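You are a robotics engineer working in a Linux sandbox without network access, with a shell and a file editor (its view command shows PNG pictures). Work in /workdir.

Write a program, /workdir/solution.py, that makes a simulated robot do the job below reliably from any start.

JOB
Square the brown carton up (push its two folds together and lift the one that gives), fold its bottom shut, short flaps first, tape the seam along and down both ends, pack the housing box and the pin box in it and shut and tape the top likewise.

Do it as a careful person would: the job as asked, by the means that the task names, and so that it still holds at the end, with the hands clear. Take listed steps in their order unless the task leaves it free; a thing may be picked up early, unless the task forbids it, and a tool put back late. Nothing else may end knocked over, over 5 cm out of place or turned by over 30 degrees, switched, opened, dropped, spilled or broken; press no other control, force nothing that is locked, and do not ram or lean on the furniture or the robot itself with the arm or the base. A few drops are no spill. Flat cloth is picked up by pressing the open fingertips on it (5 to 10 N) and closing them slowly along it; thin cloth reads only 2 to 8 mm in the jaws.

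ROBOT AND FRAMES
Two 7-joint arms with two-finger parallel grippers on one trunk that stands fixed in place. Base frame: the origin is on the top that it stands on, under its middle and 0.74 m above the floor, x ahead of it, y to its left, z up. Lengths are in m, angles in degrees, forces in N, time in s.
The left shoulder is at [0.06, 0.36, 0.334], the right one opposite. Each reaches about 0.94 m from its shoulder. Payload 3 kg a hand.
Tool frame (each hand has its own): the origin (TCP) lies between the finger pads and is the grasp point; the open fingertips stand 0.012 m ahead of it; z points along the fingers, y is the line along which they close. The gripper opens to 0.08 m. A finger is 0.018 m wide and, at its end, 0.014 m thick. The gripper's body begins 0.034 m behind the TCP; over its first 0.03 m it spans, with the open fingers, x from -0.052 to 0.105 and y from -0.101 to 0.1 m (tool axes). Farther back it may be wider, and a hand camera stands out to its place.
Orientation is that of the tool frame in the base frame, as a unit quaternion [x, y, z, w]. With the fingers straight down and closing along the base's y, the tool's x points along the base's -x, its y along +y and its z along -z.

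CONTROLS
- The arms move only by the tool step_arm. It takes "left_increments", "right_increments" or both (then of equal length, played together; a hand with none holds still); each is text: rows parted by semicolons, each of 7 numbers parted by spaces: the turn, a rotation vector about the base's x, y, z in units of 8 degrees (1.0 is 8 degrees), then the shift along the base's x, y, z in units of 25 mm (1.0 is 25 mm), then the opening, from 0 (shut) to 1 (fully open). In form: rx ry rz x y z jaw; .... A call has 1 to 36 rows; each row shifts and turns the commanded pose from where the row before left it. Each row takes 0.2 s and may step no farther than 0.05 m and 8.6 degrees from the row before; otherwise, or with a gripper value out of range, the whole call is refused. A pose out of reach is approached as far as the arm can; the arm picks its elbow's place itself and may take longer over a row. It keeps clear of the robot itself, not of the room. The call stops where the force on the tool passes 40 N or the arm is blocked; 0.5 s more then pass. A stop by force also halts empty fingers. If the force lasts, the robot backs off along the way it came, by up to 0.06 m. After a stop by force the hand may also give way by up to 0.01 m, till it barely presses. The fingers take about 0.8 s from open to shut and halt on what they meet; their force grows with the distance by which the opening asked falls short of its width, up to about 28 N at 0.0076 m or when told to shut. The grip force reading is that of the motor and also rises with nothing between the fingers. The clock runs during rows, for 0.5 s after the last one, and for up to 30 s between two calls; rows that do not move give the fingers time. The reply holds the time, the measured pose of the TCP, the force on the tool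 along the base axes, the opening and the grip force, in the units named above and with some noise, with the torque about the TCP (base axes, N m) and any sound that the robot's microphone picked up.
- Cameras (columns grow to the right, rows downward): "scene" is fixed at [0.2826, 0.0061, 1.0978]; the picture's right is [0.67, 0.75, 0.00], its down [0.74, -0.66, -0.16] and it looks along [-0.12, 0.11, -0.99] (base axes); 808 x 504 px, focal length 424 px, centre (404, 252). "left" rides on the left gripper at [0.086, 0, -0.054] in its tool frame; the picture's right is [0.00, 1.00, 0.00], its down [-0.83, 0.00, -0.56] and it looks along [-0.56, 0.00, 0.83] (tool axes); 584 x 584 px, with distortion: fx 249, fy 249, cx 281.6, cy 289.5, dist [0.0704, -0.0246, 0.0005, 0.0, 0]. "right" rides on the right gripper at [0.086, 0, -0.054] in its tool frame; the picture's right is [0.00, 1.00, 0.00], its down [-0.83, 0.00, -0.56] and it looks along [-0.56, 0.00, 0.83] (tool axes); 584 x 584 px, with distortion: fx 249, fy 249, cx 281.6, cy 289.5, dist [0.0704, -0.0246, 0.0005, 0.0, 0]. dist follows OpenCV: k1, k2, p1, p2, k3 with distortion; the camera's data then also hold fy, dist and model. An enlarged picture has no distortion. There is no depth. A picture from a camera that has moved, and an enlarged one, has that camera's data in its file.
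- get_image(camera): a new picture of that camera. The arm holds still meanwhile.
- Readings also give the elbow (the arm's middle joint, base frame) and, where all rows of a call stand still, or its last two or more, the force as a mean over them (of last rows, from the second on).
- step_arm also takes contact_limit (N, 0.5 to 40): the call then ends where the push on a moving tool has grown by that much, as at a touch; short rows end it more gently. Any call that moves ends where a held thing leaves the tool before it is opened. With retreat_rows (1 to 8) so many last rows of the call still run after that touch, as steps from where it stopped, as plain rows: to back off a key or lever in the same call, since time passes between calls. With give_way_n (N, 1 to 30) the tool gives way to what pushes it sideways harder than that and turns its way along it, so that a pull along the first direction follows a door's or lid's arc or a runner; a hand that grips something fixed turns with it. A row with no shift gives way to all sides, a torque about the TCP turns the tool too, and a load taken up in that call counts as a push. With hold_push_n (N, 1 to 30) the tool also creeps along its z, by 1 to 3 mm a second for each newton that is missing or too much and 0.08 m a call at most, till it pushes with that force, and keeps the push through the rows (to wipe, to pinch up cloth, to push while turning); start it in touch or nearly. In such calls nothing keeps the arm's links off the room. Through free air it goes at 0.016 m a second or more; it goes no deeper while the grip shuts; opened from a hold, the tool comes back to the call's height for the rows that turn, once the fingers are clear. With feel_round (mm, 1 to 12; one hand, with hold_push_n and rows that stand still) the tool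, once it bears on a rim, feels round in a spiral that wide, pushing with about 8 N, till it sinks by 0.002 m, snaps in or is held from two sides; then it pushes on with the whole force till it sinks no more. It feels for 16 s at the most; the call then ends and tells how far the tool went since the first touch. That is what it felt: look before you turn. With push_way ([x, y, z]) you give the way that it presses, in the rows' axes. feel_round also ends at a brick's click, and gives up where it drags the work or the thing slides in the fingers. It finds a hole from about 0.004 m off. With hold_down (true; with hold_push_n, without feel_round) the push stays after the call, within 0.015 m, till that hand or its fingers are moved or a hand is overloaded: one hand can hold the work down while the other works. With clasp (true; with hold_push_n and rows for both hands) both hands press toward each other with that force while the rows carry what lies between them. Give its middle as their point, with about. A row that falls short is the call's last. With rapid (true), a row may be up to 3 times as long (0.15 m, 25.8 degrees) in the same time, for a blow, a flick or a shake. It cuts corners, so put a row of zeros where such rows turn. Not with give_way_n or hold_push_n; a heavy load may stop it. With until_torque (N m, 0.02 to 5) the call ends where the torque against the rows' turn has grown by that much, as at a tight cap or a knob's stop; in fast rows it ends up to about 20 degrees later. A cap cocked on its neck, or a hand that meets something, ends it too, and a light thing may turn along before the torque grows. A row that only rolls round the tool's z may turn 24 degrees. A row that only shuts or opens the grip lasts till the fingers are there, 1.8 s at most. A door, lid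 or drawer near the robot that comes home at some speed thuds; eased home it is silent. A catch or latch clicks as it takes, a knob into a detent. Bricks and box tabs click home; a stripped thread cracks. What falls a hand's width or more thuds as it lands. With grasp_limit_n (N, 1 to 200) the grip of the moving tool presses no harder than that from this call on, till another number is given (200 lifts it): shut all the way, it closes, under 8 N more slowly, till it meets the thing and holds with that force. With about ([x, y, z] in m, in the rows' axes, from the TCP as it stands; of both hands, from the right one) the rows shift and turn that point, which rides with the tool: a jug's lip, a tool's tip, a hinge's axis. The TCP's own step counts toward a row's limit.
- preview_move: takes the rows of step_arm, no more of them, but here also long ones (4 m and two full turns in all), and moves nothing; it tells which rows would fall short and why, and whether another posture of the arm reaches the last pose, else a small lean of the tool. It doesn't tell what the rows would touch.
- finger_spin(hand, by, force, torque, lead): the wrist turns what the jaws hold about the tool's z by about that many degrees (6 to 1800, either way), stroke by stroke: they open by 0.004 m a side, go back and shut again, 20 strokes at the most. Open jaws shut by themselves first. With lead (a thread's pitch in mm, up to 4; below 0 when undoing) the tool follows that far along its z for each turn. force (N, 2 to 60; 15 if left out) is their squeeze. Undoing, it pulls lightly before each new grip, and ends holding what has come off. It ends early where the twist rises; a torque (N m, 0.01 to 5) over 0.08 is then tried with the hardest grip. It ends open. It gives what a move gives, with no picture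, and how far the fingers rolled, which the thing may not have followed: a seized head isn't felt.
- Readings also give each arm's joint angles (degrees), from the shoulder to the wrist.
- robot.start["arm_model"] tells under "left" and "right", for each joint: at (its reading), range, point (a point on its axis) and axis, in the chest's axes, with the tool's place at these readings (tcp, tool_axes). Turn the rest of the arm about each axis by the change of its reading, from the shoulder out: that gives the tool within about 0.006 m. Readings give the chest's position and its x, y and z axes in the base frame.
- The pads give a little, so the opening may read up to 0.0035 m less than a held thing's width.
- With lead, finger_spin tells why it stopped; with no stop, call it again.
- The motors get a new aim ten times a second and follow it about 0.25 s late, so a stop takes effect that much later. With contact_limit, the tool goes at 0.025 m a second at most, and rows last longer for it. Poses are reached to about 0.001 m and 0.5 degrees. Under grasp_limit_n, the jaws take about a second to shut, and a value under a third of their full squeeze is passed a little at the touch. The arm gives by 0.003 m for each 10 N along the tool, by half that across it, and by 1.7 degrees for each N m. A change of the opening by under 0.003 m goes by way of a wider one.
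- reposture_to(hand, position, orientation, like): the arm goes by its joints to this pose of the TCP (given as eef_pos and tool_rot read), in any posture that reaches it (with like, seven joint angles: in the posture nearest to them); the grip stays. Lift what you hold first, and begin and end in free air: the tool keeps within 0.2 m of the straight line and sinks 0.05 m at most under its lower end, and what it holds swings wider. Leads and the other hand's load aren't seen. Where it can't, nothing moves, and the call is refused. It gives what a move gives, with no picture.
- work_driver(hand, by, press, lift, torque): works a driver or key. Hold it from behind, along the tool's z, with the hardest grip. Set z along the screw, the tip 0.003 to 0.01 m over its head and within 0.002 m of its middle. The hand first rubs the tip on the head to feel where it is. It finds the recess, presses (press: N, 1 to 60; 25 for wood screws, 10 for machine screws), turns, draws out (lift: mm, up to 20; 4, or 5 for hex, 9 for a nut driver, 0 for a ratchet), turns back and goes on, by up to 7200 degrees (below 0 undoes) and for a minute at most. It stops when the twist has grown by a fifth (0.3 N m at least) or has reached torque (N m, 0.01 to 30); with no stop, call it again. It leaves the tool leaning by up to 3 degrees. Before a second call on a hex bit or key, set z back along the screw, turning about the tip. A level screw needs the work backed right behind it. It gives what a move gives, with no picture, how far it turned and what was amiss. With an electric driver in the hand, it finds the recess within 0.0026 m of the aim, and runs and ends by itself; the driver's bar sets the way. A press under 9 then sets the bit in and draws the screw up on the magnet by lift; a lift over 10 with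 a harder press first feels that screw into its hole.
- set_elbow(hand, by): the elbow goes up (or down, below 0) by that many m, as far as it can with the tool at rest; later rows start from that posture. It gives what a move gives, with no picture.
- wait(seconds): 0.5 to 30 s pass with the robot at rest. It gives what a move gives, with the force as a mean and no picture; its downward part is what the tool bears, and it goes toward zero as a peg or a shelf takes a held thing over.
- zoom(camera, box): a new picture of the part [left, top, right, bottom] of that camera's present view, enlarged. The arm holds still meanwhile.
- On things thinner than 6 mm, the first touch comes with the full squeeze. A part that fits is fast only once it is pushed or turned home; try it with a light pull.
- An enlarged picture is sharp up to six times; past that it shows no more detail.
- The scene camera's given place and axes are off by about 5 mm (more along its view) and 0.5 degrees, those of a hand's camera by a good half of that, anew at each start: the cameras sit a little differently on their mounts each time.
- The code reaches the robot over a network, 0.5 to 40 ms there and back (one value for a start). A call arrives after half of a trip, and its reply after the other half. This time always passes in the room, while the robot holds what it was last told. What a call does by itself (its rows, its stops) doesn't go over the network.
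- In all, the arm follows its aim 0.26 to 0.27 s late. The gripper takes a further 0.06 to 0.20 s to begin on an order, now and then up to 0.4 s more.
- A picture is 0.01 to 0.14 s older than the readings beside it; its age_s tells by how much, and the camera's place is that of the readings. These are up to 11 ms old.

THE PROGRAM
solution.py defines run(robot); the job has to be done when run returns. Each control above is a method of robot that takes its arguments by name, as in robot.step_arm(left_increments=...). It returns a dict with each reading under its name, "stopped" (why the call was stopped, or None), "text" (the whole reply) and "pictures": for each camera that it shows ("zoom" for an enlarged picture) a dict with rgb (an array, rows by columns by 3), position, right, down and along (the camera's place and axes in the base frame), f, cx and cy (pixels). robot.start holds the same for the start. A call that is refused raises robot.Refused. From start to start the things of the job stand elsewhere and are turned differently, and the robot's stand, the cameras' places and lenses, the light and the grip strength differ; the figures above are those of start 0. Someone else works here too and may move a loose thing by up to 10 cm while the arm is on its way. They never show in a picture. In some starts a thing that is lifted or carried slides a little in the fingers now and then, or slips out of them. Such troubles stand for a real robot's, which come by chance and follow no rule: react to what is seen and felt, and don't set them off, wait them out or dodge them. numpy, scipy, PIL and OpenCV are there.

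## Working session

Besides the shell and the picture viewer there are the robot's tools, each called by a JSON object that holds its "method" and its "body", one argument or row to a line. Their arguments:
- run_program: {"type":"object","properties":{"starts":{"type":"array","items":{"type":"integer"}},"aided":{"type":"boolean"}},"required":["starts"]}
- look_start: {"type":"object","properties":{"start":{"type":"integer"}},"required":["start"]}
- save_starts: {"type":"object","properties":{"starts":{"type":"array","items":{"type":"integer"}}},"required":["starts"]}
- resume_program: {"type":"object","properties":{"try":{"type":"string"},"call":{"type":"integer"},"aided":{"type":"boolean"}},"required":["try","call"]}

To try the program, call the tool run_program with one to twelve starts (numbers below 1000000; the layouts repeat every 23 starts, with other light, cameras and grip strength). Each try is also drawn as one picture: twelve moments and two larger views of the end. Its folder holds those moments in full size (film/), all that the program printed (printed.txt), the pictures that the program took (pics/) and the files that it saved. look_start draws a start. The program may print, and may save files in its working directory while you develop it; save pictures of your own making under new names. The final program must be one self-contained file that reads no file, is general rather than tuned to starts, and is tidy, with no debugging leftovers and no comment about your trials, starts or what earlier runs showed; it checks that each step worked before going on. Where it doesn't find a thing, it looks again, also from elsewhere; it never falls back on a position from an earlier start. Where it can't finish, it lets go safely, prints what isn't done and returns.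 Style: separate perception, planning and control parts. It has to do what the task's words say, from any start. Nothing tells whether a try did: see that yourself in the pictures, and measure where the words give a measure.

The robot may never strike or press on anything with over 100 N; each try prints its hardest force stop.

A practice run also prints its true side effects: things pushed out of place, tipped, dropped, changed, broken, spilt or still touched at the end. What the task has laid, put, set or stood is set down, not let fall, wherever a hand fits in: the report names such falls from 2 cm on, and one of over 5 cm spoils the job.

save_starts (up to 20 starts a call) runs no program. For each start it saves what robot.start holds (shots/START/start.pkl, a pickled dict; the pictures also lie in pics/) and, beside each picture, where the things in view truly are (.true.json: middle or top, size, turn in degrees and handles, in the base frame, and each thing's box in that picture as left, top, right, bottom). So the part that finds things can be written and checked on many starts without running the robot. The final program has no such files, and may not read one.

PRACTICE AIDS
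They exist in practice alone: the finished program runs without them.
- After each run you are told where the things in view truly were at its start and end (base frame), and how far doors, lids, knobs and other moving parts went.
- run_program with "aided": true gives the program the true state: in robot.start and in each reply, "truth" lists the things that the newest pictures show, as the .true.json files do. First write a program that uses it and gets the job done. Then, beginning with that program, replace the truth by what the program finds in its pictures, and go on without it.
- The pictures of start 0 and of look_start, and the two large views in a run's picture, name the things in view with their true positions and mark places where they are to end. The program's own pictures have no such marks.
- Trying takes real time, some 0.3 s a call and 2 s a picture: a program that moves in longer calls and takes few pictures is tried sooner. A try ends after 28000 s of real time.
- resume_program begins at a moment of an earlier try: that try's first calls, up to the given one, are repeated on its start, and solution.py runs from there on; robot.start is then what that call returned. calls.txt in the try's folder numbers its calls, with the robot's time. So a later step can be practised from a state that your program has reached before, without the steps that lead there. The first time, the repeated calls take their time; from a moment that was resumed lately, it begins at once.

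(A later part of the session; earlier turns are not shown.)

{"method": "run_program", "body": {
  "starts": [82,63,38,30]
}}

```text
start 82: the program ran to its end; ended at 1055 s after 616 calls; force stops 0; side effects: none; picture: runs/089_start82/film.png
truly, at the start (base frame, m): housing box middle [0.233, 0.171, 0.015], turned -90.0 degrees; brown carton inside top [0.084, -0.088, 0.089], turned -86.0 degrees; pin box middle [0.039, 0.197, 0.02], turned 114.0 degrees; leaflet middle [0.453, -0.284, 0.133], turned -93.0 degrees; clipboard middle [0.5, 0.38, 0.009], turned -84.0 degrees; brown carton back top flap middle [0.235, -0.247, 0.012], turned to 0.0 degrees (shut 90.0, open 0.0)
truly, at the end (base frame, m): brown carton middle [0.102, 0.018, 0.137], turned -95.0 degrees; housing box middle [0.248, 0.268, 0.015], turned 0.0 degrees; brown carton inside top [0.189, 0.01, 0.181], turned -95.0 degrees; pin box middle [0.264, 0.369, 0.02], turned -180.0 degrees
truly, parts that move: brown carton back top flap turns from 90 (shut) to 0 (open) degrees: 0 at the start, -0.3 to 7.3 on the way, 0 at the end; brown carton left top flap turns from 90 (shut) to 0 (open) degrees: 0 at the start, 0 to 0.3 on the way, 0.1 at the end; brown carton front top flap turns from 90 (shut) to 0 (open) degrees: 0 at the start, 0 to 4.2 on the way, 1.4 at the end; brown carton left wall turns from 90 (shut) to 0 (open) degrees: 2 at the start, 2 to 135 on the way, 88.1 at the end; brown carton left bottom flap turns from 90 (shut) to 0 (open) degrees: 0 at the start, -0.1 to 163 on the way, 93.9 at the end; brown carton front bottom flap turns from 90 (shut) to 0 (open) degrees: 0 at the start, -1.9 to 90.4 on the way, 90.4 at the end; brown carton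 back wall turns from 90 (shut) to 0 (open) degrees: 178 at the start, 45 to 178 on the way, 91.9 at the end; brown carton back bottom flap turns from 90 (shut) to 0 (open) degrees: 0 at the start, -0.1 to 90.4 on the way, 90.1 at the end
While trying to tape the bottom: the tape does not come off the roll as it should.
While trying to tape the bottom: the tape gun is nowhere to be seen.
While trying to tape the bottom: the tape gun is nowhere to be seen.
While trying to tape the bottom: the tape gun is nowhere to be seen.
While trying to tape the bottom: the tape gun is nowhere to be seen.
While trying to tape the bottom: the tape gun is nowhere to be seen.
While trying to tape the bottom: the tape gun is nowhere to be seen.
While trying to tape the bottom: the tape gun is nowhere to be seen.
GAVE UP
real 939s

start 63: the program ran to its end; ended at 1394 s after 674 calls; force stops 0; side effects: none; picture: runs/089_start63/film.png
truly, at the start (base frame, m): housing box middle [0.164, -0.151, 0.015], turned 116.0 degrees; brown carton inside top [0.16, 0.115, 0.089], turned 90.0 degrees; pin box middle [0.038, -0.199, 0.02], turned 83.0 degrees
truly, at the end (base frame, m): brown carton middle [0.117, -0.004, 0.052], turned 90.0 degrees; housing box middle [0.246, -0.294, 0.015], turned -10.0 degrees; brown carton inside top [0.204, -0.004, 0.008], turned 90.0 degrees; pin box middle [0.266, -0.384, 0.02], turned 0.0 degrees
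truly, parts that move: brown carton left bottom flap turns from 90 (shut) to 0 (open) degrees: 0 at the start, 0 to 165.1 on the way, 91.5 at the end; brown carton front bottom flap turns from 90 (shut) to 0 (open) degrees: 0 at the start, -0.7 to 90.4 on the way, 90.2 at the end; brown carton left wall turns from 90 (shut) to 0 (open) degrees: 2 at the start, 2 to 135 on the way, 88.2 at the end; brown carton left top flap turns from 90 (shut) to 0 (open) degrees: 0 at the start, 0 to 0 on the way, 0 at the end; brown carton front top flap turns from 90 (shut) to 0 (open) degrees: 0 at the start, 0 to 6.3 on the way, 1 at the end; brown carton back bottom flap turns from 90 (shut) to 0 (open) degrees: 0 at the start, -2.6 to 90.4 on the way, 90.2 at the end; brown carton back wall turns from 90 (shut) to 0 (open) degrees: 178 at the start, 45 to 178 on the way, 91.8 at the end; brown carton back top flap turns from 90 (shut) to 0 (open) degrees: 0 at the start, 0 to 3.3 on the way, 0.1 at the end
While trying to square the carton up: the carton does not stay square.
While trying to pack the boxes: a finger met something beside the housing box.
While trying to pack the boxes: a finger met something beside the housing box.
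While trying to pack the boxes: a finger met something beside the housing box.
While trying to pack the boxes: a finger met something beside the housing box.
While trying to pack the boxes: a finger met something beside the housing box.
While trying to pack the boxes: a finger met something beside the housing box.
While trying to pack the boxes: a finger met something beside the housing box.
While trying to pack the boxes: a finger met something beside the housing box.
GAVE UP
real 1151s

start 38: the program ran to its end; ended at 1622 s after 781 calls; force stops 0; side effects: none; picture: runs/089_start38/film.png
truly, at the start (base frame, m): housing box middle [0.043, 0.199, 0.015], turned -159.0 degrees; brown carton inside top [0.124, -0.112, 0.089], turned -80.0 degrees; pin box middle [0.192, 0.217, 0.02], turned -22.0 degrees; clipboard middle [0.5, 0.38, 0.009], turned -84.0 degrees; leaflet middle [0.49, -0.091, 0.133], turned -76.0 degrees
truly, at the end (base frame, m): brown carton middle [0.278, -0.038, 0.052], turned -93.0 degrees; brown carton left top flap middle [0.197, 0.042, 0.096], turned to 94.5 degrees (shut 90.0, open 0.0); brown carton left wall middle [0.198, 0.085, 0.052], turned to 87.9 degrees (shut 90.0, open 0.0); brown carton front top flap middle [0.235, -0.036, 0.103], turned to 90.3 degrees (shut 90.0, open 0.0); brown carton back top flap middle [0.147, -0.037, 0.103], turned to 90.4 degrees (shut 90.0, open 0.0); brown carton back wall middle [0.104, -0.034, 0.052], turned to 92.1 degrees (shut 90.0, open 0.0); brown carton right top flap middle [0.185, -0.115, 0.095], turned to 95.2 degrees (shut 90.0, open 0.0); brown carton right wall middle [0.184, -0.158, 0.052], turned to 87.9 degrees (shut 90.0, open 0.0);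 leaflet middle [0.493, -0.091, 0.133], turned -76.0 degrees
truly, parts that move: brown carton left top flap turns from 90 (shut) to 0 (open) degrees: 0 at the start, -0.2 to 166.6 on the way, 94.5 at the end; brown carton left wall turns from 90 (shut) to 0 (open) degrees: 2 at the start, 2 to 135 on the way, 87.9 at the end; brown carton front top flap turns from 90 (shut) to 0 (open) degrees: 0 at the start, -1.6 to 90.4 on the way, 90.3 at the end; brown carton left bottom flap turns from 90 (shut) to 0 (open) degrees: 0 at the start, 0 to 164.5 on the way, 90.5 at the end; brown carton front bottom flap turns from 90 (shut) to 0 (open) degrees: 0 at the start, 0 to 90.4 on the way, 90 at the end; brown carton back top flap turns from 90 (shut) to 0 (open) degrees: 0 at the start, -0.3 to 90.4 on the way, 90.4 at the end; brown carton back wall turns from 90 (shut) to 0 (open) degrees: 178 at the start, 45 to 178 on the way, 92.1 at the end; brown carton back bottom flap turns from 90 (shut) to 0 (open) degrees: 0 at the start, -1.3 to 90.4 on the way, 90 at the end
While trying to tape the bottom: an arm fell short of its aim.
While trying to fold the top's long flaps: a flap did not follow the fingertips.
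== reached 12 call 773 t 1622
real 1500s

start 30: the program ran to its end; ended at 1814 s after 868 calls; force stops 0; side effects: none; picture: runs/089_start30/film.png
truly, at the start (base frame, m): housing box middle [0.198, -0.205, 0.015], turned 14.0 degrees; brown carton inside top [0.16, 0.115, 0.089], turned 90.0 degrees; pin box middle [0.045, -0.175, 0.02], turned 105.0 degrees; brown carton back bottom flap middle [0.209, 0.285, 0.012], turned to 0.0 degrees (shut 90.0, open 0.0)
truly, at the end (base frame, m): brown carton middle [0.104, 0.018, 0.052], turned 90.0 degrees; brown carton left top flap middle [0.19, -0.057, 0.097], turned to 93.5 degrees (shut 90.0, open 0.0); brown carton left wall middle [0.192, -0.101, 0.052], turned to 87.8 degrees (shut 90.0, open 0.0); brown carton front top flap middle [0.147, 0.018, 0.103], turned to 90.3 degrees (shut 90.0, open 0.0); brown carton back top flap middle [0.235, 0.025, 0.103], turned to 90.1 degrees (shut 90.0, open 0.0); brown carton back wall middle [0.278, 0.025, 0.052], turned to 92.2 degrees (shut 90.0, open 0.0); brown carton right top flap middle [0.192, 0.1, 0.095], turned to 95.3 degrees (shut 90.0, open 0.0); brown carton right wall middle [0.19, 0.143, 0.052], turned to 87.8 degrees (shut 90.0, open 0.0)
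truly, parts that move: brown carton back bottom flap turns from 90 (shut) to 0 (open) degrees: 0 at the start, 0 to 90.4 on the way, 90 at the end; brown carton left bottom flap turns from 90 (shut) to 0 (open) degrees: 0 at the start, 0 to 164.7 on the way, 89.7 at the end; brown carton front bottom flap turns from 90 (shut) to 0 (open) degrees: 0 at the start, -0.4 to 90.3 on the way, 90 at the end; brown carton left wall turns from 90 (shut) to 0 (open) degrees: 2 at the start, 2 to 135 on the way, 87.8 at the end; brown carton left top flap turns from 90 (shut) to 0 (open) degrees: 0 at the start, -1.5 to 165.6 on the way, 93.5 at the end; brown carton front top flap turns from 90 (shut) to 0 (open) degrees: 0 at the start, -0.5 to 90.4 on the way, 90.3 at the end; brown carton back wall turns from 90 (shut) to 0 (open) degrees: 178 at the start, 45 to 178 on the way, 92.2 at the end; brown carton back top flap turns from 90 (shut) to 0 (open) degrees: 0 at the start, -1.5 to 90.4 on the way, 90.1 at the end
While trying to tape the bottom: the hand did not come down on the tape gun's handle.
While trying to fold the top's long flaps: a flap did not follow the fingertips.
While trying to tape the top: the tape gun has shifted in the fingers.
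== reached 12 call 861 t 1814
real 1696s
```

```bash
cd /workdir; cat dev/lg.py; for s in 82 63 38 30; do echo "--- $s"; grep -nE "^(==|While|GAVE)|handle_end" runs/089_start$s/log.txt | cut -c1-120 | awk '!seen[substr($0,index($0,":"))]++' | tr '\n' ';'; echo; done
```

```text
import sys,glob,re
d=sorted(glob.glob(f'/workdir/runs/{sys.argv[1]}*'))[0]; a,b=(int(x) for x in sys.argv[2:4]) if len(sys.argv)>3 else (0,99999); n=0
for l in open(d+'/log.txt'):
    m=re.match(r'   \[(\d+)',l) or re.search(r'call (\d+)',l)
    if m: n=int(m.group(1))
    if not a<=n<=b: continue
    if len(sys.argv)<4 and re.match(r'   \[\d+\] [lr] p',l) and 'limit at' not in l and 'slip' not in l and 'left the' not in l and 'reach' not in l: continue
    l=l.rstrip()
    if 'q' not in sys.argv: l=re.sub(r' q\[[^\]]*\]','',l)
    for x,y in (("the force on the tool changed by as much as was asked; the commanded pose now lies on the row's line, as far along as the tool got",'TOUCH'),("(the readings are from after the stop); the commanded pose is now the measured one",''),("'hold_push_n'",'push'),("'contact_limit'",'lim'),(', ',','),('the force on the tool passed its limit at','FORCE'),('REFUSED reposture_to it found no way there; nothing moved','REFUSED')): l=l.replace(x,y)
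    print(re.sub(r'(?<![0-9])0[.]','.',l.strip())[:250])
--- 82
1:== 0 look the table over call 0 t 0;7:== 1 set the boxes aside call 33 t 57;38:== 2 square the carton up call 67 t 128;86:== 3 stand it bottom up call 152 t 307;96:== 4 fold the bottom's short flaps call 177 t 353;137:== 5 fold the bottom's long flaps call 229 t 464;153:== 6 tape the bottom call 258 t 525;209:   [322|pic30] handle_end 0.7747945205479452 | ;217:   [330|pic31] handle_end 0.7713698630136986 | ;230:While trying to tape the bottom: the tape does not come off the roll as it should.;247:While trying to tape the bottom: the tape gun is nowhere to be seen.;346:GAVE UP;
--- 63
1:== 0 look the table over call 0 t 0;7:== 1 set the boxes aside call 34 t 61;35:== 2 square the carton up call 69 t 139;79:While trying to square the carton up: the carton does not stay square.;128:== 3 stand it bottom up call 237 t 499;138:== 4 fold the bottom's short flaps call 263 t 551;179:== 5 fold the bottom's long flaps call 318 t 666;195:== 6 tape the bottom call 347 t 729;228:   [390|pic32] handle_end 0.8638356164383562 | ;242:   [403|pic33] handle_end 0.8621232876712328 | ;281:== 7 turn the carton upright call 484 t 1027;306:== 8 pack the boxes call 538 t 1131;319:While trying to pack the boxes: a finger met something beside the housing box.;399:GAVE UP;
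--- 38
1:== 0 look the table over call 0 t 0;7:== 1 set the boxes aside call 33 t 58;43:== 2 square the carton up call 70 t 133;85:== 3 stand it bottom up call 155 t 307;95:== 4 fold the bottom's short flaps call 177 t 351;136:== 5 fold the bottom's long flaps call 228 t 460;152:== 6 tape the bottom call 255 t 520;193:   [297|pic27] handle_end 0.868972602739726 | ;195:While trying to tape the bottom: an arm fell short of its aim.;238:   [352|pic30] handle_end 0.8672602739726027 | ;246:   [360|pic31] handle_end 0.8672602739726027 | ;282:== 7 turn the carton upright call 434 t 900;313:== 8 pack the boxes call 492 t 1009;346:== 9 fold the top's short flaps call 537 t 1113;387:== 10 fold the top's long flaps call 589 t 1229;403:While trying to fold the top's long flaps: a flap did not follow the fingertips.;413:== 11 tape the top call 637 t 1325;460:   [698|pic60] handle_end 0.868972602739726 | ;468:   [706|pic61] handle_end 0.8655479452054794 | ;505:== reached 12 call 773 t 1622;
--- 30
1:== 0 look the table over call 0 t 0;7:== 1 set the boxes aside call 34 t 62;44:== 2 square the carton up call 77 t 147;93:== 3 stand it bottom up call 161 t 329;103:== 4 fold the bottom's short flaps call 185 t 379;144:== 5 fold the bottom's long flaps call 240 t 494;160:== 6 tape the bottom call 269 t 557;198:While trying to tape the bottom: the hand did not come down on the tape gun's handle.;228:   [363|pic33] handle_end 0.797054794520548 | ;245:   [379|pic34] handle_end 0.815890410958904 | ;284:== 7 turn the carton upright call 457 t 961;302:== 8 pack the boxes call 492 t 1036;335:== 9 fold the top's short flaps call 538 t 1141;376:== 10 fold the top's long flaps call 589 t 1255;392:While trying to fold the top's long flaps: a flap did not follow the fingertips.;402:== 11 tape the top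 call 632 t 1351;449:   [691|pic61] handle_end 0.7936301369863014 | ;467:   [708|pic62] handle_end 0.8227397260273972 | ;468:While trying to tape the top: the tape gun has shifted in the fingers.;512:   [773|pic66] handle_end 0.797054794520548 | ;534:   [794|pic67] handle_end 0.8244520547945206 | ;574:== reached 12 call 861 t 1814;
```

```bash
cd /workdir; python3 dev/lg.py 089_start82 285 365 | cut -c1-200; grep -n "find_gun" runs/089_start82/log.txt | sed -n '4,22p' | cut -c1-90
```

```text
[285] l p[.1837,-.0593,.2736] F[.4,.1,.2] o.0795
[286] l p[.1834,-.0599,.2574] F[-.3,-.1,.5] o.0795 {lim: 30}
[287] l p[.1848,-.0587,.2523] F[-.6,-1.5,1.5] o.071 {lim: 30}
[288] l p[.1826,-.0592,.2477] F[.0,-.4,2.2] o.0641 {lim: 30}
[289] l p[.1832,-.0601,.2426] F[1.0,-.5,3.2] o.0584 {lim: 30}
[290] l p[.1826,-.0597,.2383] F[-.1,.0,2.9] o.0533 {lim: 30}
[291] l p[.182,-.06,.2313] F[-.1,.1,4.5] o.0491 {lim: 30}
[292] l p[.1823,-.0597,.2256] F[1.2,1.3,5.0] o.0458 {lim: 30}
[293] l p[.1819,-.0605,.2204] F[.3,1.0,4.9] o.0435 {lim: 30}
[294] l p[.1817,-.0602,.2144] F[.7,-.9,6.1] o.0418 {lim: 30}
[295] l p[.1827,-.0606,.2083] F[-.2,1.8,7.0] o.0412 {lim: 30}
[296] l p[.1826,-.0612,.2033] F[.2,5.0,10.1] o.0412 {push: 11,'hold_down': True}
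[297] l p[.1826,-.0613,.2033] F[1.2,4.2,10.8] rp
[298] l p[.1826,-.0614,.2033] F[.5,4.2,11.5] rp
[299|pic28] find_gun [.156,-.517,14.653] a.91 v1.00 |
[299] plan right .26 [-29,8,4,158,157,-27,-109]
[300] l p[.1826,-.0615,.2033] F[-.3,4.0,9.6] rp
[301] l p[.1826,-.0615,.2033] F[.5,2.5,9.3] rp
[302] l p[.1826,-.0616,.2033] F[.1,4.0,10.2] rp
[303] l p[.1826,-.0616,.2033] F[-.5,2.2,10.8] rp
[304] l p[.1826,-.0616,.2033] F[.7,2.6,10.0] o.0414 r p[.1922,-.4964,.1034] F[.2,-1.0,.1] o.0
[305] l p[.1825,-.0616,.2033] F[.6,2.0,10.2] o.0414 r p[.1923,-.4964,.0851] F[-.8,-.6,.5] o.0 {lim: 10}
[306] l p[.1824,-.0616,.2033] F[.4,.2,9.2] o.0414 r p[.1919,-.4963,.0734] F[.6,.6,-.5] o.0 {lim: 2.5} stopped in row 8 (right hand): TOUCH
[307] l p[.1824,-.0616,.2033] F[.5,1.1,11.2] o.0417 r p[.1919,-.4963,.0733] F[-.9,-1.0,6.7] o.0 {push: 8}
[308] l p[.1823,-.0616,.2033] F[.4,.7,10.2] o.0417 r p[.2067,-.5204,.0734] F[-2.6,3.0,9.3] o.0 {push: 8}
[309] l p[.1823,-.0616,.2033] F[.5,1.4,12.7] o.0417 r p[.2072,-.5218,.1001] F[.8,.5,.4] o.0
[310] l p[.1823,-.0616,.2032] F[.7,1.3,11.6] rp
[311] l p[.1823,-.0617,.2033] F[.4,.6,9.0] rp
[312] l p[.1822,-.0617,.2033] F[.1,.8,12.1] rp
[313] l p[.1822,-.0617,.2032] F[.5,2.7,12.2] rp
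[314|pic29] find_gun [.17,-.541,14.556] a.92 v1.00 |
[314] plan right .35 [-97,11,1,162,-133,-17,23]
[315] l p[.1822,-.0617,.2033] F[.4,.0,9.3] rp
[316] l p[.1821,-.0617,.2033] F[-.4,.7,10.2] rp
[317] l p[.1821,-.0617,.2033] F[.1,1.7,13.1] rp
[318] l p[.1821,-.0617,.2033] F[.0,-1.1,8.7] o.0416 r p[.1418,-.5636,.0716] F[.1,-.1,.6] o.0599
[319] l p[.1821,-.0617,.2033] F[-.3,1.9,11.6] o.0416 r p[.1406,-.5659,.0248] F[.2,.5,-.1] o.0599 {lim: 6}
[320] l p[.1821,-.0617,.2032] F[.8,1.6,13.2] o.0416 r p[.1398,-.5651,.0194] F[.0,-.1,.9] o.0599 {lim: 3} stopped in row 8 (right hand): TOUCH
[321] l p[.1821,-.0617,.2033] F[-.4,.8,9.7] o.0416 r p[.1399,-.5659,.0194] F[-4.0,-.8,3.6] o.022 g20
[322|pic30] handle_end .7747945205479452 |
[323] l p[.1819,-.0619,.203] F[.6,1.5,12.4] o.0416 r p[.1409,-.5632,.0731] F[.6,-.3,-4.9] o.022 g20
[324] l p[.1819,-.062,.203] F[.2,.8,9.2] rp
[325] l p[.1825,-.0617,.2031] F[-.6,.6,10.5] rp
[326] l p[.1824,-.0617,.2031] F[-.3,.6,10.7] rp
[327] l p[.1824,-.0617,.2031] F[.9,1.3,12.4] rp
[328] l p[.1824,-.0618,.2031] F[.9,.2,9.1] rp
[329] l p[.1823,-.0618,.2031] F[-.1,-.6,10.0] o.0416 r p[.2028,.2496,.2489] F[-.1,-.6,-3.7] o.022 g20
[330|pic31] handle_end .7713698630136986 |
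[331] l p[.1823,-.062,.203] F[-.2,.3,11.7] o.0416 r p[.2029,.2416,.2487] F[-.1,-.4,-5.0] o.0221 g20 {lim: 3} heard: rip stopped in row 7 (right hand): TOUCH
[332] l p[.1823,-.0625,.203] F[-1.6,-2.5,10.4] o.0416 r p[.2015,.2364,.2495] F[.9,5.7,-3.6] o.0223 g20 {push: 7.5}
[333] l p[.1822,-.0625,.203] F[.3,-1.6,12.3] o.0416 r p[.2005,.2171,.3129] F[.6,3.8,-4.0] o.0235 g20 {push: 7.5} heard: rip,rip
[334] l p[.1821,-.0625,.203] F[-.4,-2.5,11.1] o.0416 r p[.1969,.1836,.3483] F[.2,1.3,-3.6] o.0222 g20  heard: rip
[335] l p[.1821,-.0625,.2029] F[.7,-1.9,11.0] o.0416 r p[.1966,.1841,.338] F[-.5,.8,2.4] o.0224 g20 {push: 9} heard: rip
[336] l p[.1821,-.0625,.2029] F[-.1,-2.5,11.6] o.0416 r p[.1944,.147,.3368] F[.3,1.8,2.7] o.0238 g20 {push: 9} heard: rip
[337] l p[.1811,-.0588,.2924] F[-.8,.9,.8] o.0417
[347] r p[.1939,.147,.3333] F[-1.4,-1.0,2.2] o.0243 g20 {push: 9} heard: rip
[348] r p[.1834,.0289,.3466] F[-.8,1.1,5.6] o.0299 g20 {push: 9} heard: rip,rip,rip,rip
[349] r p[.1732,-.0954,.3467] F[.2,.7,8.1] o.0282 g20 {push: 9} heard: rip,rip,rip,rip,snap,rip,snap
[350] r p[.1619,-.2162,.3] F[1.0,.7,-2.9] o.0259 g20 {push: 9} heard: rip,snap,rip,snap,rip,snap
[351] r p[.1579,-.2551,.2666] F[-.1,-.2,-3.9] o.0259 g20 {push: 9}
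While trying to tape the bottom: the tape does not come off the roll as it should.
[352] l p[.4114,.3602,.7907] F[.0,.0,-.6] o.06
[353] r p[.158,-.2551,.2666] F[.1,.3,-2.2] o.06
[354] r p[.1583,-.254,.3202] F[.8,.1,.9] o.0594
[360|pic32] find_gun [.0,.0,.0] a.00 v.00 |
[364|pic33] scene
[364|pic33] find_gun [.0,.0,.0] a.00 v.00 |
236:   [364|pic33] find_gun [0.0, 0.0, 0.0] a0.00 v0.00 | 
237:   [367|pic34] find_gun [0.0, 0.0, 0.0] a0.00 v0.00 | 
238:   [369|pic35] find_gun [0.0, 0.0, 0.0] a0.00 v0.00 | 
239:   [371|pic36] find_gun [0.0, 0.0, 0.0] a0.00 v0.00 | 
240:   [373|pic37] find_gun [0.0, 0.0, 0.0] a0.00 v0.00 | 
241:   [376|pic38] find_gun [0.0, 0.0, 0.0] a0.00 v0.00 | 
242:   [381|pic39] find_gun [0.084, -0.139, 129.408] a0.28 v0.85 | 
243:   [383|pic40] find_gun [0.0, 0.0, 0.0] a0.00 v0.00 | 
244:   [385|pic41] find_gun [0.0, 0.0, 0.0] a0.00 v0.00 | 
245:   [387|pic42] find_gun [0.0, 0.0, 0.0] a0.00 v0.00 | 
246:   [390|pic43] find_gun [0.0, 0.0, 0.0] a0.00 v0.00 | 
250:   [398|pic44] find_gun [0.0, 0.0, 0.0] a0.00 v0.00 | 
252:   [401|pic45] find_gun [0.0, 0.0, 0.0] a0.00 v0.00 | 
253:   [404|pic46] find_gun [0.0, 0.0, 0.0] a0.00 v0.00 | 
254:   [406|pic47] find_gun [0.0, 0.0, 0.0] a0.00 v0.00 | 
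255:   [408|pic48] find_gun [0.0, 0.0, 0.0] a0.00 v0.00 | 
256:   [410|pic49] find_gun [0.0, 0.0, 0.0] a0.00 v0.00 | 
257:   [413|pic50] find_gun [0.0, 0.0, 0.0] a0.00 v0.00 | 
258:   [418|pic51] find_gun [0.089, -0.149, 130.596] a0.27 v0.81 | 
```

View /workdir/runs/089_start82/film.png

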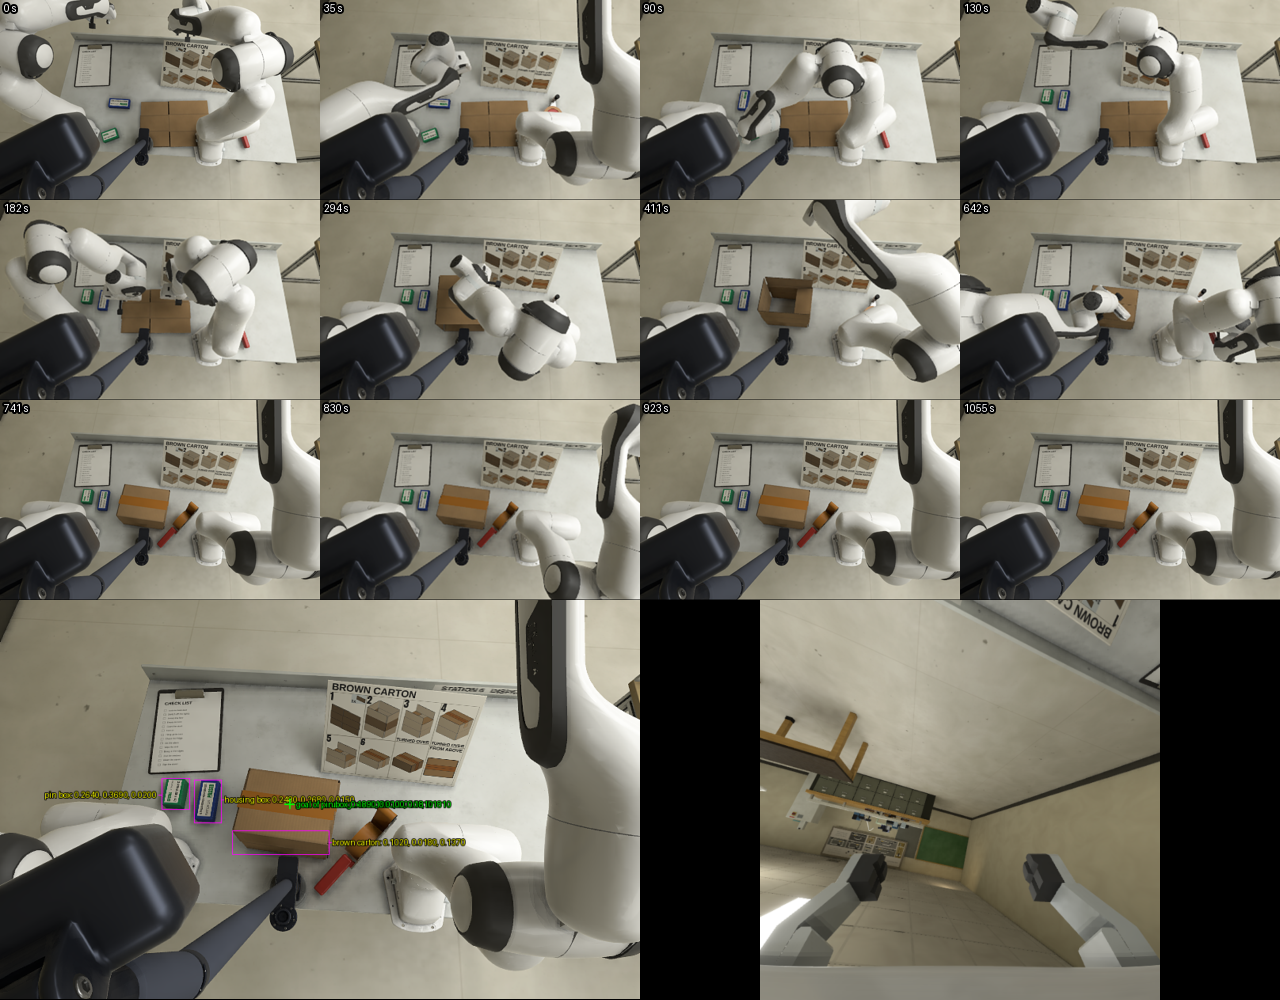

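```bash
cd /workdir; f(){ python3 dev/lg.py $1 $2 $3 | grep -E " g[0-9]+|While|handle_end" | sed -E 's/^(\[[0-9]+\]).* ([lr] p[^ ]* F[^ ]* o[^ ]* g[0-9]+)( [lr] p.* o[.0-9]+)?/\1 \2/' | cut -c1-130; echo; }; f 089_start38 350 400; f 089_start30 360 425; f 089_start63 403 440
```

```text
[351] r p[.2779,-.5058,.0192] F[-.5,1.0,.1] o.022 g28
[352|pic30] handle_end .8672602739726027 |
[353] r p[.2779,-.5044,.0715] F[.0,-.7,-3.9] o.022 g28
[359] r p[.1884,.2508,.2498] F[.3,.1,-4.1] o.022 g28
[360|pic31] handle_end .8672602739726027 |
[361] r p[.1875,.2427,.2497] F[-.1,1.2,-4.7] o.022 g28 {lim: 3} heard: rip stopped in row 7 (right hand): TOUCH
[362] r p[.1872,.2405,.2492] F[.2,6.8,-3.2] o.022 g28 {push: 7.5}
[363] r p[.1873,.2227,.3136] F[-.4,2.4,-3.1] o.0222 g28 {push: 7.5} heard: rip,rip
[364] r p[.186,.1892,.3484] F[-.5,.2,-4.1] o.022 g28  heard: rip
[365] r p[.1856,.1891,.3368] F[.7,.5,4.4] o.022 g28 {push: 9}
[366] r p[.184,.1525,.3388] F[-.3,.7,4.1] o.0225 g28 {push: 9} heard: rip,rip
[371] r p[.1839,.1524,.3369] F[-.3,.1,2.4] o.023 g28 {push: 9}
[372] r p[.1813,.0337,.3568] F[-.6,1.4,7.1] o.0259 g28 {push: 9} heard: rip,rip,rip,rip
[373] r p[.1775,-.0918,.3756] F[.1,-.8,5.6] o.0239 g28 {push: 9} heard: rip,rip
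[374] r p[.1735,-.2132,.3541] F[-.3,.6,1.3] o.0217 g28 {push: 9} heard: rip,rip
[375] r p[.1723,-.2511,.343] F[-.3,-.3,1.4] o.0217 g28 {push: 9} heard: rip
[390] r p[.1726,-.2509,.341] F[-.6,.9,3.0] o.0217 g28 {push: 9}
[391] r p[.172,-.2674,.3381] F[.6,-3.1,-2.1] o.0217 g28 {push: 9}
[392] r p[.1708,-.2993,.3131] F[-.7,.2,-3.8] o.0217 g28
[393] r p[.171,-.2843,.3141] F[.6,.1,-4.8] o.0219 g28 {lim: 3} stopped in row 10 (right hand): TOUCH
[394] r p[.1714,-.2786,.3139] F[-.6,-4.4,-4.5] o.0224 g28 {push: 7.5} heard: rip
[395] r p[.1712,-.2714,.27] F[-.1,-5.1,-3.7] o.0232 g28 {push: 7.5} heard: rip
[396] r p[.1719,-.2674,.2703] F[.4,-3.9,-4.6] o.0237 g28 {push: 7.5}
[397] r p[.1735,-.2373,.2971] F[-.5,-6.3,.6] o.0236 g28 {push: 7.5} heard: snap
[398] r p[.172,-.2572,.3069] F[.0,-.1,-4.3] o.0218 g28

[362] l p[.1184,.5555,.0188] F[-2.7,2.6,12.3] o.0221 g37
[363|pic33] handle_end .797054794520548 |
[364] l p[.1172,.5548,.0714] F[-.4,-.6,-5.8] o.0221 g36
[366] l p[.0479,.7444,.1513] F[-.2,-1.0,-3.8] o.0221 g37
[378] l p[.1805,.3266,.2488] F[.5,-.4,-4.2] o.0221 g37
[379|pic34] handle_end .815890410958904 |
[380] l p[.182,.3164,.2496] F[-1.4,1.2,-4.3] o.0221 g37 {lim: 3} heard: rip stopped in row 7 (left hand): TOUCH
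[381] l p[.182,.314,.2489] F[.1,6.9,-3.7] o.0221 g37 {push: 7.5}
[382] l p[.1816,.2994,.3131] F[-.6,4.4,-3.0] o.022 g37 {push: 7.5} heard: rip,rip
[383] l p[.1814,.2651,.3476] F[.0,-1.1,-3.2] o.022 g37
[384] l p[.1819,.2653,.3389] F[.4,.9,4.1] o.0219 g37 {push: 9} heard: rip
[385] l p[.1821,.2292,.344] F[.1,1.1,6.9] o.0218 g36 {push: 9} heard: rip
[391] l p[.1822,.2288,.3439] F[-.5,1.1,5.9] o.0222 g37 {push: 9}
[392] l p[.1825,.1099,.3731] F[-.5,.2,6.1] o.0224 g37 {push: 9} heard: rip,rip,rip
[393] l p[.1822,-.0151,.3784] F[.7,1.6,3.6] o.0218 g37 {push: 9} heard: rip,rip,rip
[394] l p[.1819,-.1362,.3582] F[.7,-.4,2.0] o.0218 g37 {push: 9} heard: rip,rip,rip
[395] l p[.1818,-.1752,.3457] F[.9,-.4,3.6] o.0218 g37 {push: 9} heard: rip
[408] l p[.1814,-.1754,.3436] F[.0,-.1,4.6] o.0218 g37 {push: 9}
[409] l p[.1818,-.1903,.3415] F[.4,.1,4.4] o.0218 g37 {push: 9}
[410] l p[.1812,-.2223,.3154] F[-.6,.0,-3.9] o.0218 g37
[411] l p[.1814,-.2152,.3153] F[-.2,.3,-3.7] o.0218 g37 {lim: 3} heard: rip stopped in row 7 (left hand): TOUCH
[412] l p[.1817,-.2113,.3162] F[-1.3,-5.9,-3.6] o.022 g37 {push: 7.5}
[413] l p[.1816,-.2081,.2724] F[-.5,-6.4,-3.7] o.0223 g37 {push: 7.5} heard: rip,rip
[414] l p[.1815,-.206,.2721] F[.5,-5.8,-2.8] o.0225 g37 {push: 7.5}
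[415] l p[.1817,-.1702,.2989] F[.1,-5.6,-2.1] o.0224 g37 {push: 7.5} heard: snap
[416] l p[.1814,-.1898,.3081] F[.1,.9,-4.1] o.0221 g36

[403|pic33] handle_end .8621232876712328 |
[404] l p[.1918,.3171,.2498] F[.6,.3,-4.4] o.0219 g33 {lim: 3} heard: rip stopped in row 7 (left hand): TOUCH
[405] l p[.1918,.3138,.2493] F[.1,5.1,-3.3] o.0222 g33 {push: 7.5}
[406] l p[.1922,.2988,.3142] F[.1,4.1,-1.8] o.0222 g33 {push: 7.5} heard: rip,rip,rip
[407] l p[.1911,.2648,.3484] F[.8,-.4,-4.7] o.0222 g33
[408] l p[.1912,.2644,.3372] F[-.5,.9,3.8] o.0219 g33 {push: 9}
[409] l p[.19,.2285,.3421] F[.4,-.1,4.9] o.0221 g34 {push: 9} heard: rip
[415] l p[.19,.2286,.3421] F[-.7,.5,4.6] o.022 g33 {push: 9}
[416] l p[.1831,.1094,.3698] F[.5,.2,10.7] o.0228 g33 {push: 9} heard: rip,rip,rip
[417] l p[.1757,-.0152,.3766] F[-.1,.4,5.5] o.022 g33 {push: 9} heard: rip,rip,rip
[418] l p[.1687,-.1364,.3567] F[-1.0,1.0,2.2] o.022 g33 {push: 9} heard: rip,rip,rip
[419] l p[.1665,-.1754,.3446] F[.4,-1.0,2.5] o.022 g33 {push: 9} heard: rip
[435] l p[.1659,-.1756,.3424] F[-.1,-.5,5.4] o.022 g33 {push: 9}
[436] l p[.1658,-.1911,.3401] F[.0,.8,3.1] o.022 g33 {push: 9}
[437] l p[.1647,-.2245,.3142] F[.4,1.0,-5.1] o.0226 g33  the right upper arm leant on something,up to 17 N
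[438] l p[.1649,-.2062,.3143] F[.0,-.7,-4.0] o.0226 g33 {lim: 3} heard: rip stopped in row 12 (left hand): TOUCH
[439] l p[.1654,-.2024,.3151] F[-.6,-4.6,-4.2] o.0227 g33 {push: 7.5}
[440] l p[.1654,-.1986,.2725] F[-.6,-6.1,-2.0] o.0231 g32 {push: 7.5} heard: rip,rip
```

```bash
cd /workdir; python3 dev/lg.py 089_start30 312 345 | sed -E 's/ r p[^l]*o[.0-9]+//' | grep -v " rp" | cut -c1-170; python3 - <<'E'
import glob,re,cv2,numpy as np
from PIL import Image
ims=[]
for s,idx in ((82,(30,31)),(30,(33,34,61,62)),(38,(30,31))):
    fs=[f for f in sorted(glob.glob(f'/workdir/runs/089_start{s}/pics/*.png'),key=lambda f:int(f.split('/')[-1].split('_')[0])) if not f.split('/')[-1].startswith('000')]
    for i in idx: ims.append(np.array(Image.open(fs[i-1]).convert('RGB'))[330:560,140:440])
Image.fromarray(np.vstack([np.hstack(ims[:4]),np.hstack(ims[4:])])).save('/workdir/view/a.png')
E
```

```text
[313|pic30] find_gun [.086,.537,190.791] a.94 v.91 |
[318] l p[.1171,.5574,.0717] F[-.4,.8,.1] o.0601
[319] l p[.1165,.5577,.0252] F[-.3,.6,.5] o.0601 {lim: 6}
[320] l p[.1172,.5575,.0179] F[.4,-.1,2.4] o.0601 {lim: 3}
While trying to tape the bottom: the hand did not come down on the tape gun's handle.
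[321] l p[.1169,.5578,.0175] F[2.2,-.5,4.3] o.0721
[322] l p[.1158,.5575,.1385] F[.6,-1.1,-.7] o.0721  left hand out of reach,approached as far as the arm can: row 13 (row 13: the arm would meet the robot's body; short by
[323]
[324]
[334|pic31] fit_carton [.19,.037,.084,-2.528,95.215,94.754,52.441,52.249] a.96 v1.00 |
[339]
[340]
[341] {lim: 30}
[342] {lim: 30}
[343] {lim: 30}
[344] {lim: 30}
[345] {lim: 30}
```

View /workdir/view/a.png

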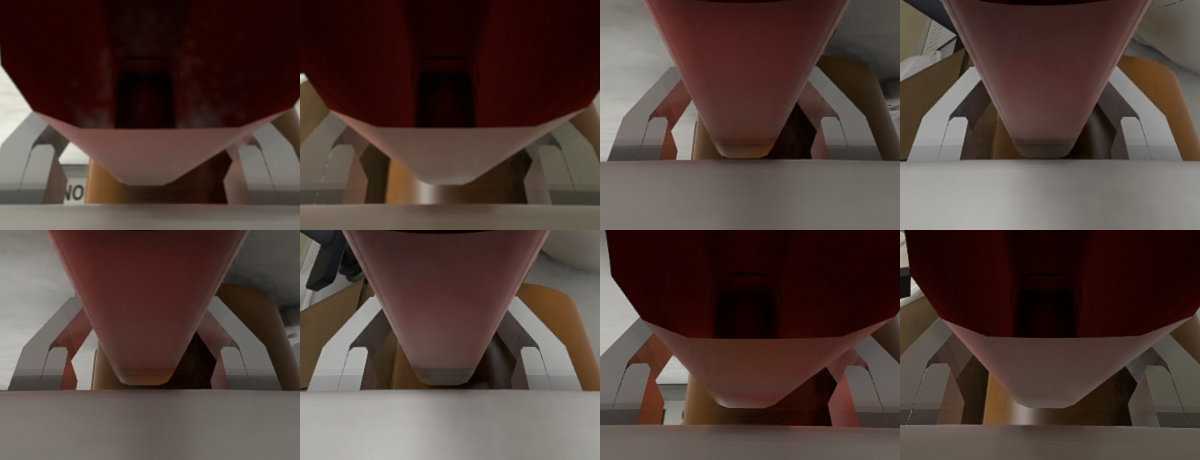

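```bash
cd /workdir; grep -n "leant\|knock\|thud" runs/089_start*/log.txt | sed -E 's/q\[[^]]*\]//g' | cut -c1-260; python3 dev/lg.py 089_start63 100 153 | grep -v " rp" | cut -c1-150; python3 dev/lg.py 089_start63 538 570 | cut -c1-150
```

```text
runs/089_start63/log.txt:261:   [437] l p[0.1647, -0.2245, 0.3142] F[0.4, 1.0, -5.1] o0.0226 g33  r p[0.1418, 0.0794, 0.2034] F[-0.3, -1.9, 11.0] o0.0501   the right upper arm leant on something, up to 17 N
[100] l p[.256,.1442,.0942] F[.6,.8,1.0] o.0 g25 r p[.2585,-.1564,.0937] F[-.3,.0,.3] o.0 g24
[101] l p[.2551,.1427,.036] F[-.8,-.1,-.1] o.0 g24 r p[.2585,-.1557,.0367] F[.6,.7,-.4] o.0 g25 {lim: 10}
[102] l p[.256,.1443,.0229] F[1.5,-.8,2.2] o.0 g25 {lim: 5} stopped in row 9 (left hand): TOUCH
[103] r p[.2583,-.1557,.0211] F[-.4,.8,3.0] o.0 g25 {lim: 5} stopped in row 11 (right hand): TOUCH
[104] l p[.2446,.1503,.0926] F[.8,-.4,.1] o.0 g25 r p[.2455,-.1493,.0879] F[.6,.1,-.1] o.0 g25
[111|pic15] find_flat_carton [.205,.03,.125] a1.00 v.74 |
[117] l p[.2385,.2601,.0669] F[-.1,-.5,.3] o.0 g26 r p[.225,-.1991,.0641] F[.3,-.5,.2] o.06
[118] l p[.2376,.261,.0173] F[-.2,-.6,.5] o.0 g25 r p[.225,-.1986,.014] F[-.3,-.6,.9] o.06 {lim: 8}
[119] l p[.2401,.2454,.0178] F[1.6,8.7,3.2] o.0 g25 r p[.2248,-.1851,.0133] F[-.3,-7.1,2.4] o.0598
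[120] l p[.2404,.2454,.0182] F[2.4,17.0,4.7] o.0 g25 r p[.2238,-.1841,.0127] F[-1.2,-17.9,3.3] o.06
[121] l p[.2403,.2451,.0177] F[3.4,21.9,5.9] o.0 g24 r p[.224,-.1842,.0134] F[-1.9,-19.4,3.0] o.06
[122] l p[.2402,.2445,.0239] F[2.4,22.2,.5] o.0 g24 r p[.2234,-.1846,.0126] F[-2.1,-23.0,1.6] o.06
[123] l p[.2396,.243,.0386] F[1.7,22.1,1.3] o.0 g25 r p[.2233,-.1847,.0125] F[-1.7,-20.0,3.7] o.06
[124] l p[.2424,.2362,.0686] F[2.0,19.7,4.2] o.0 g24 r p[.2238,-.1845,.0126] F[-2.0,-17.2,.1] o.06
[125] l p[.2454,.2259,.0955] F[1.3,9.7,3.5] o.0 g25 r p[.2254,-.1846,.0127] F[-2.0,-10.3,-.8] o.06
[126] l p[.2473,.2247,.1085] F[1.7,7.5,2.7] o.0 g24 r p[.2247,-.1782,.0128] F[-1.0,-7.4,-2.0] o.0598
[127] l p[.25,.2217,.1201] F[.4,8.5,4.5] o.0 g25 r p[.2243,-.1727,.0126] F[-1.3,-8.2,-1.8] o.0598
[128] l p[.2517,.2162,.1304] F[1.1,5.1,2.1] o.0 g25 r p[.2249,-.1697,.0125] F[-1.1,-6.3,-.1] o.0598
[129] l p[.2534,.2088,.1401] F[.7,3.7,2.1] o.0 g24 r p[.2251,-.1675,.0132] F[.4,-3.9,-1.6] o.0598
[130] l p[.2553,.2023,.1485] F[1.0,5.6,1.3] o.0 g25 r p[.2258,-.1658,.0151] F[-.9,-7.7,1.1] o.0599
[131] l p[.258,.1958,.1573] F[.8,8.2,2.0] o.0 g25 r p[.2267,-.1608,.0221] F[.6,-10.0,2.9] o.0599
[132] l p[.2602,.1883,.1647] F[1.4,9.5,3.6] o.0 g24 r p[.2267,-.1577,.0268] F[.0,-10.2,5.7] o.0599
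[133] l p[.2617,.1807,.1706] F[.3,9.5,4.3] o.0 g25 r p[.2263,-.1568,.0306] F[-1.3,-11.4,1.7] o.0599
[134] l p[.2649,.1634,.1795] F[1.7,11.6,12.4] o.0 g24 r p[.2254,-.1549,.0406] F[-.6,-15.5,-.7] o.0599
[135] l p[.2661,.1252,.1831] F[-.3,9.8,17.2] o.0 g25 r p[.2253,-.1717,.0465] F[-1.4,-14.7,-1.5] o.0599
[136] l p[.2665,.1249,.1829] F[-1.4,9.0,20.1] o.0 g25 r p[.2254,-.1714,.0464] F[-1.0,-14.5,-1.1] o.0599 {push: 20,'hold_down': True}
[137] l p[.2662,.1215,.1731] F[-1.6,1.7,16.9] o.0 g25 r p[.2253,-.2065,.0641] F[.2,.2,.4] o.0599
[143] l p[.2659,.0819,.1014] F[-.6,.1,.0] o.0 g24 {push: 20}
[144] l p[.2668,.0096,.0271] F[1.4,4.5,11.9] o.0 g25 {push: 12}
[145] l p[.2668,.0093,.0271] F[.1,3.8,13.5] o.0 g25 {push: 12}
[146] l p[.2641,.1162,.0822] F[.5,-.1,-.8] o.0 g25
[147] l p[.2652,.1221,.1242] F[-.4,-.9,-.3] o.0 g25
[152|pic16] fit_tube [.176,-.133,-11.271,.783] a1.00 v1.00 |
While trying to square the carton up: the carton does not stay square.
[153] r p[.3302,.0041,.3899] F[.3,-.8,-.1] o.0718
[538|pic40] fit_carton [.202,-.0,.562,1.905,.209,-.928,-.495,1.917] a.90 v1.00 |
== 8 pack the boxes call 538 t 1131
[541|pic41] fit_carton [.201,.0,.499,1.808,.5,-1.192,-1.156,2.627] a.90 v1.00 |
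[541|pic41] find_box [.246,-.295,170.002] a1.00 v.52 |
[543] l p[.412,.3598,.7904] F[-.8,-.2,.7] o.0763
[543] plan left .43 [66,31,6,101,-4,49,74]
[546|pic42] find_box [.246,-.292,170.017] a1.00 v1.00 |
[546] plan left NONE best -9.00
[547] l p[.2725,-.2681,.1644] F[-.5,.4,.2] o.0763
[547] plan left .43 [44,40,34,93,-26,55,78]
[551|pic43] find_box [.246,-.292,169.943] a1.00 v1.00 |
[551] plan left .43 [45,40,33,93,-25,55,77]
[552] l p[.2659,-.2956,.0782] F[.3,-.8,.0] o.0763
[553] l p[.2671,-.2965,.0524] F[-.6,-.8,.5] o.0763 {lim: 6} stopped in row 8 (left hand): TOUCH
While trying to pack the boxes: a finger met something beside the housing box.
[554] l p[.2677,-.2956,.0523] F[.3,.8,-.4] o.0799
[555] l p[.2696,-.2955,.2323] F[-.1,.5,.5] o.0799
[561|pic44] fit_carton [.201,-.0,.487,1.873,.003,-.903,-1.294,2.54] a.91 v1.00 |
[561|pic44] find_box [.0,.0,.0] a.00 v.00 |
[564] l p[.4118,.36,.7909] F[.1,-.3,-.6] o.0759
[564] plan left .44 [44,41,34,93,-27,55,78]
[567|pic45] find_box [.246,-.292,169.972] a1.00 v1.00 |
[567] plan left .44 [45,40,33,93,-25,55,77]
[568] l p[.2688,-.2965,.0814] F[.4,.5,-.1] o.0759
[569] l p[.2672,-.296,.0521] F[.1,.5,.3] o.0759 {lim: 6} stopped in row 8 (left hand): TOUCH
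While trying to pack the boxes: a finger met something beside the housing box.
[570] l p[.2672,-.2959,.0521] F[.5,-.3,.6] o.0803
```

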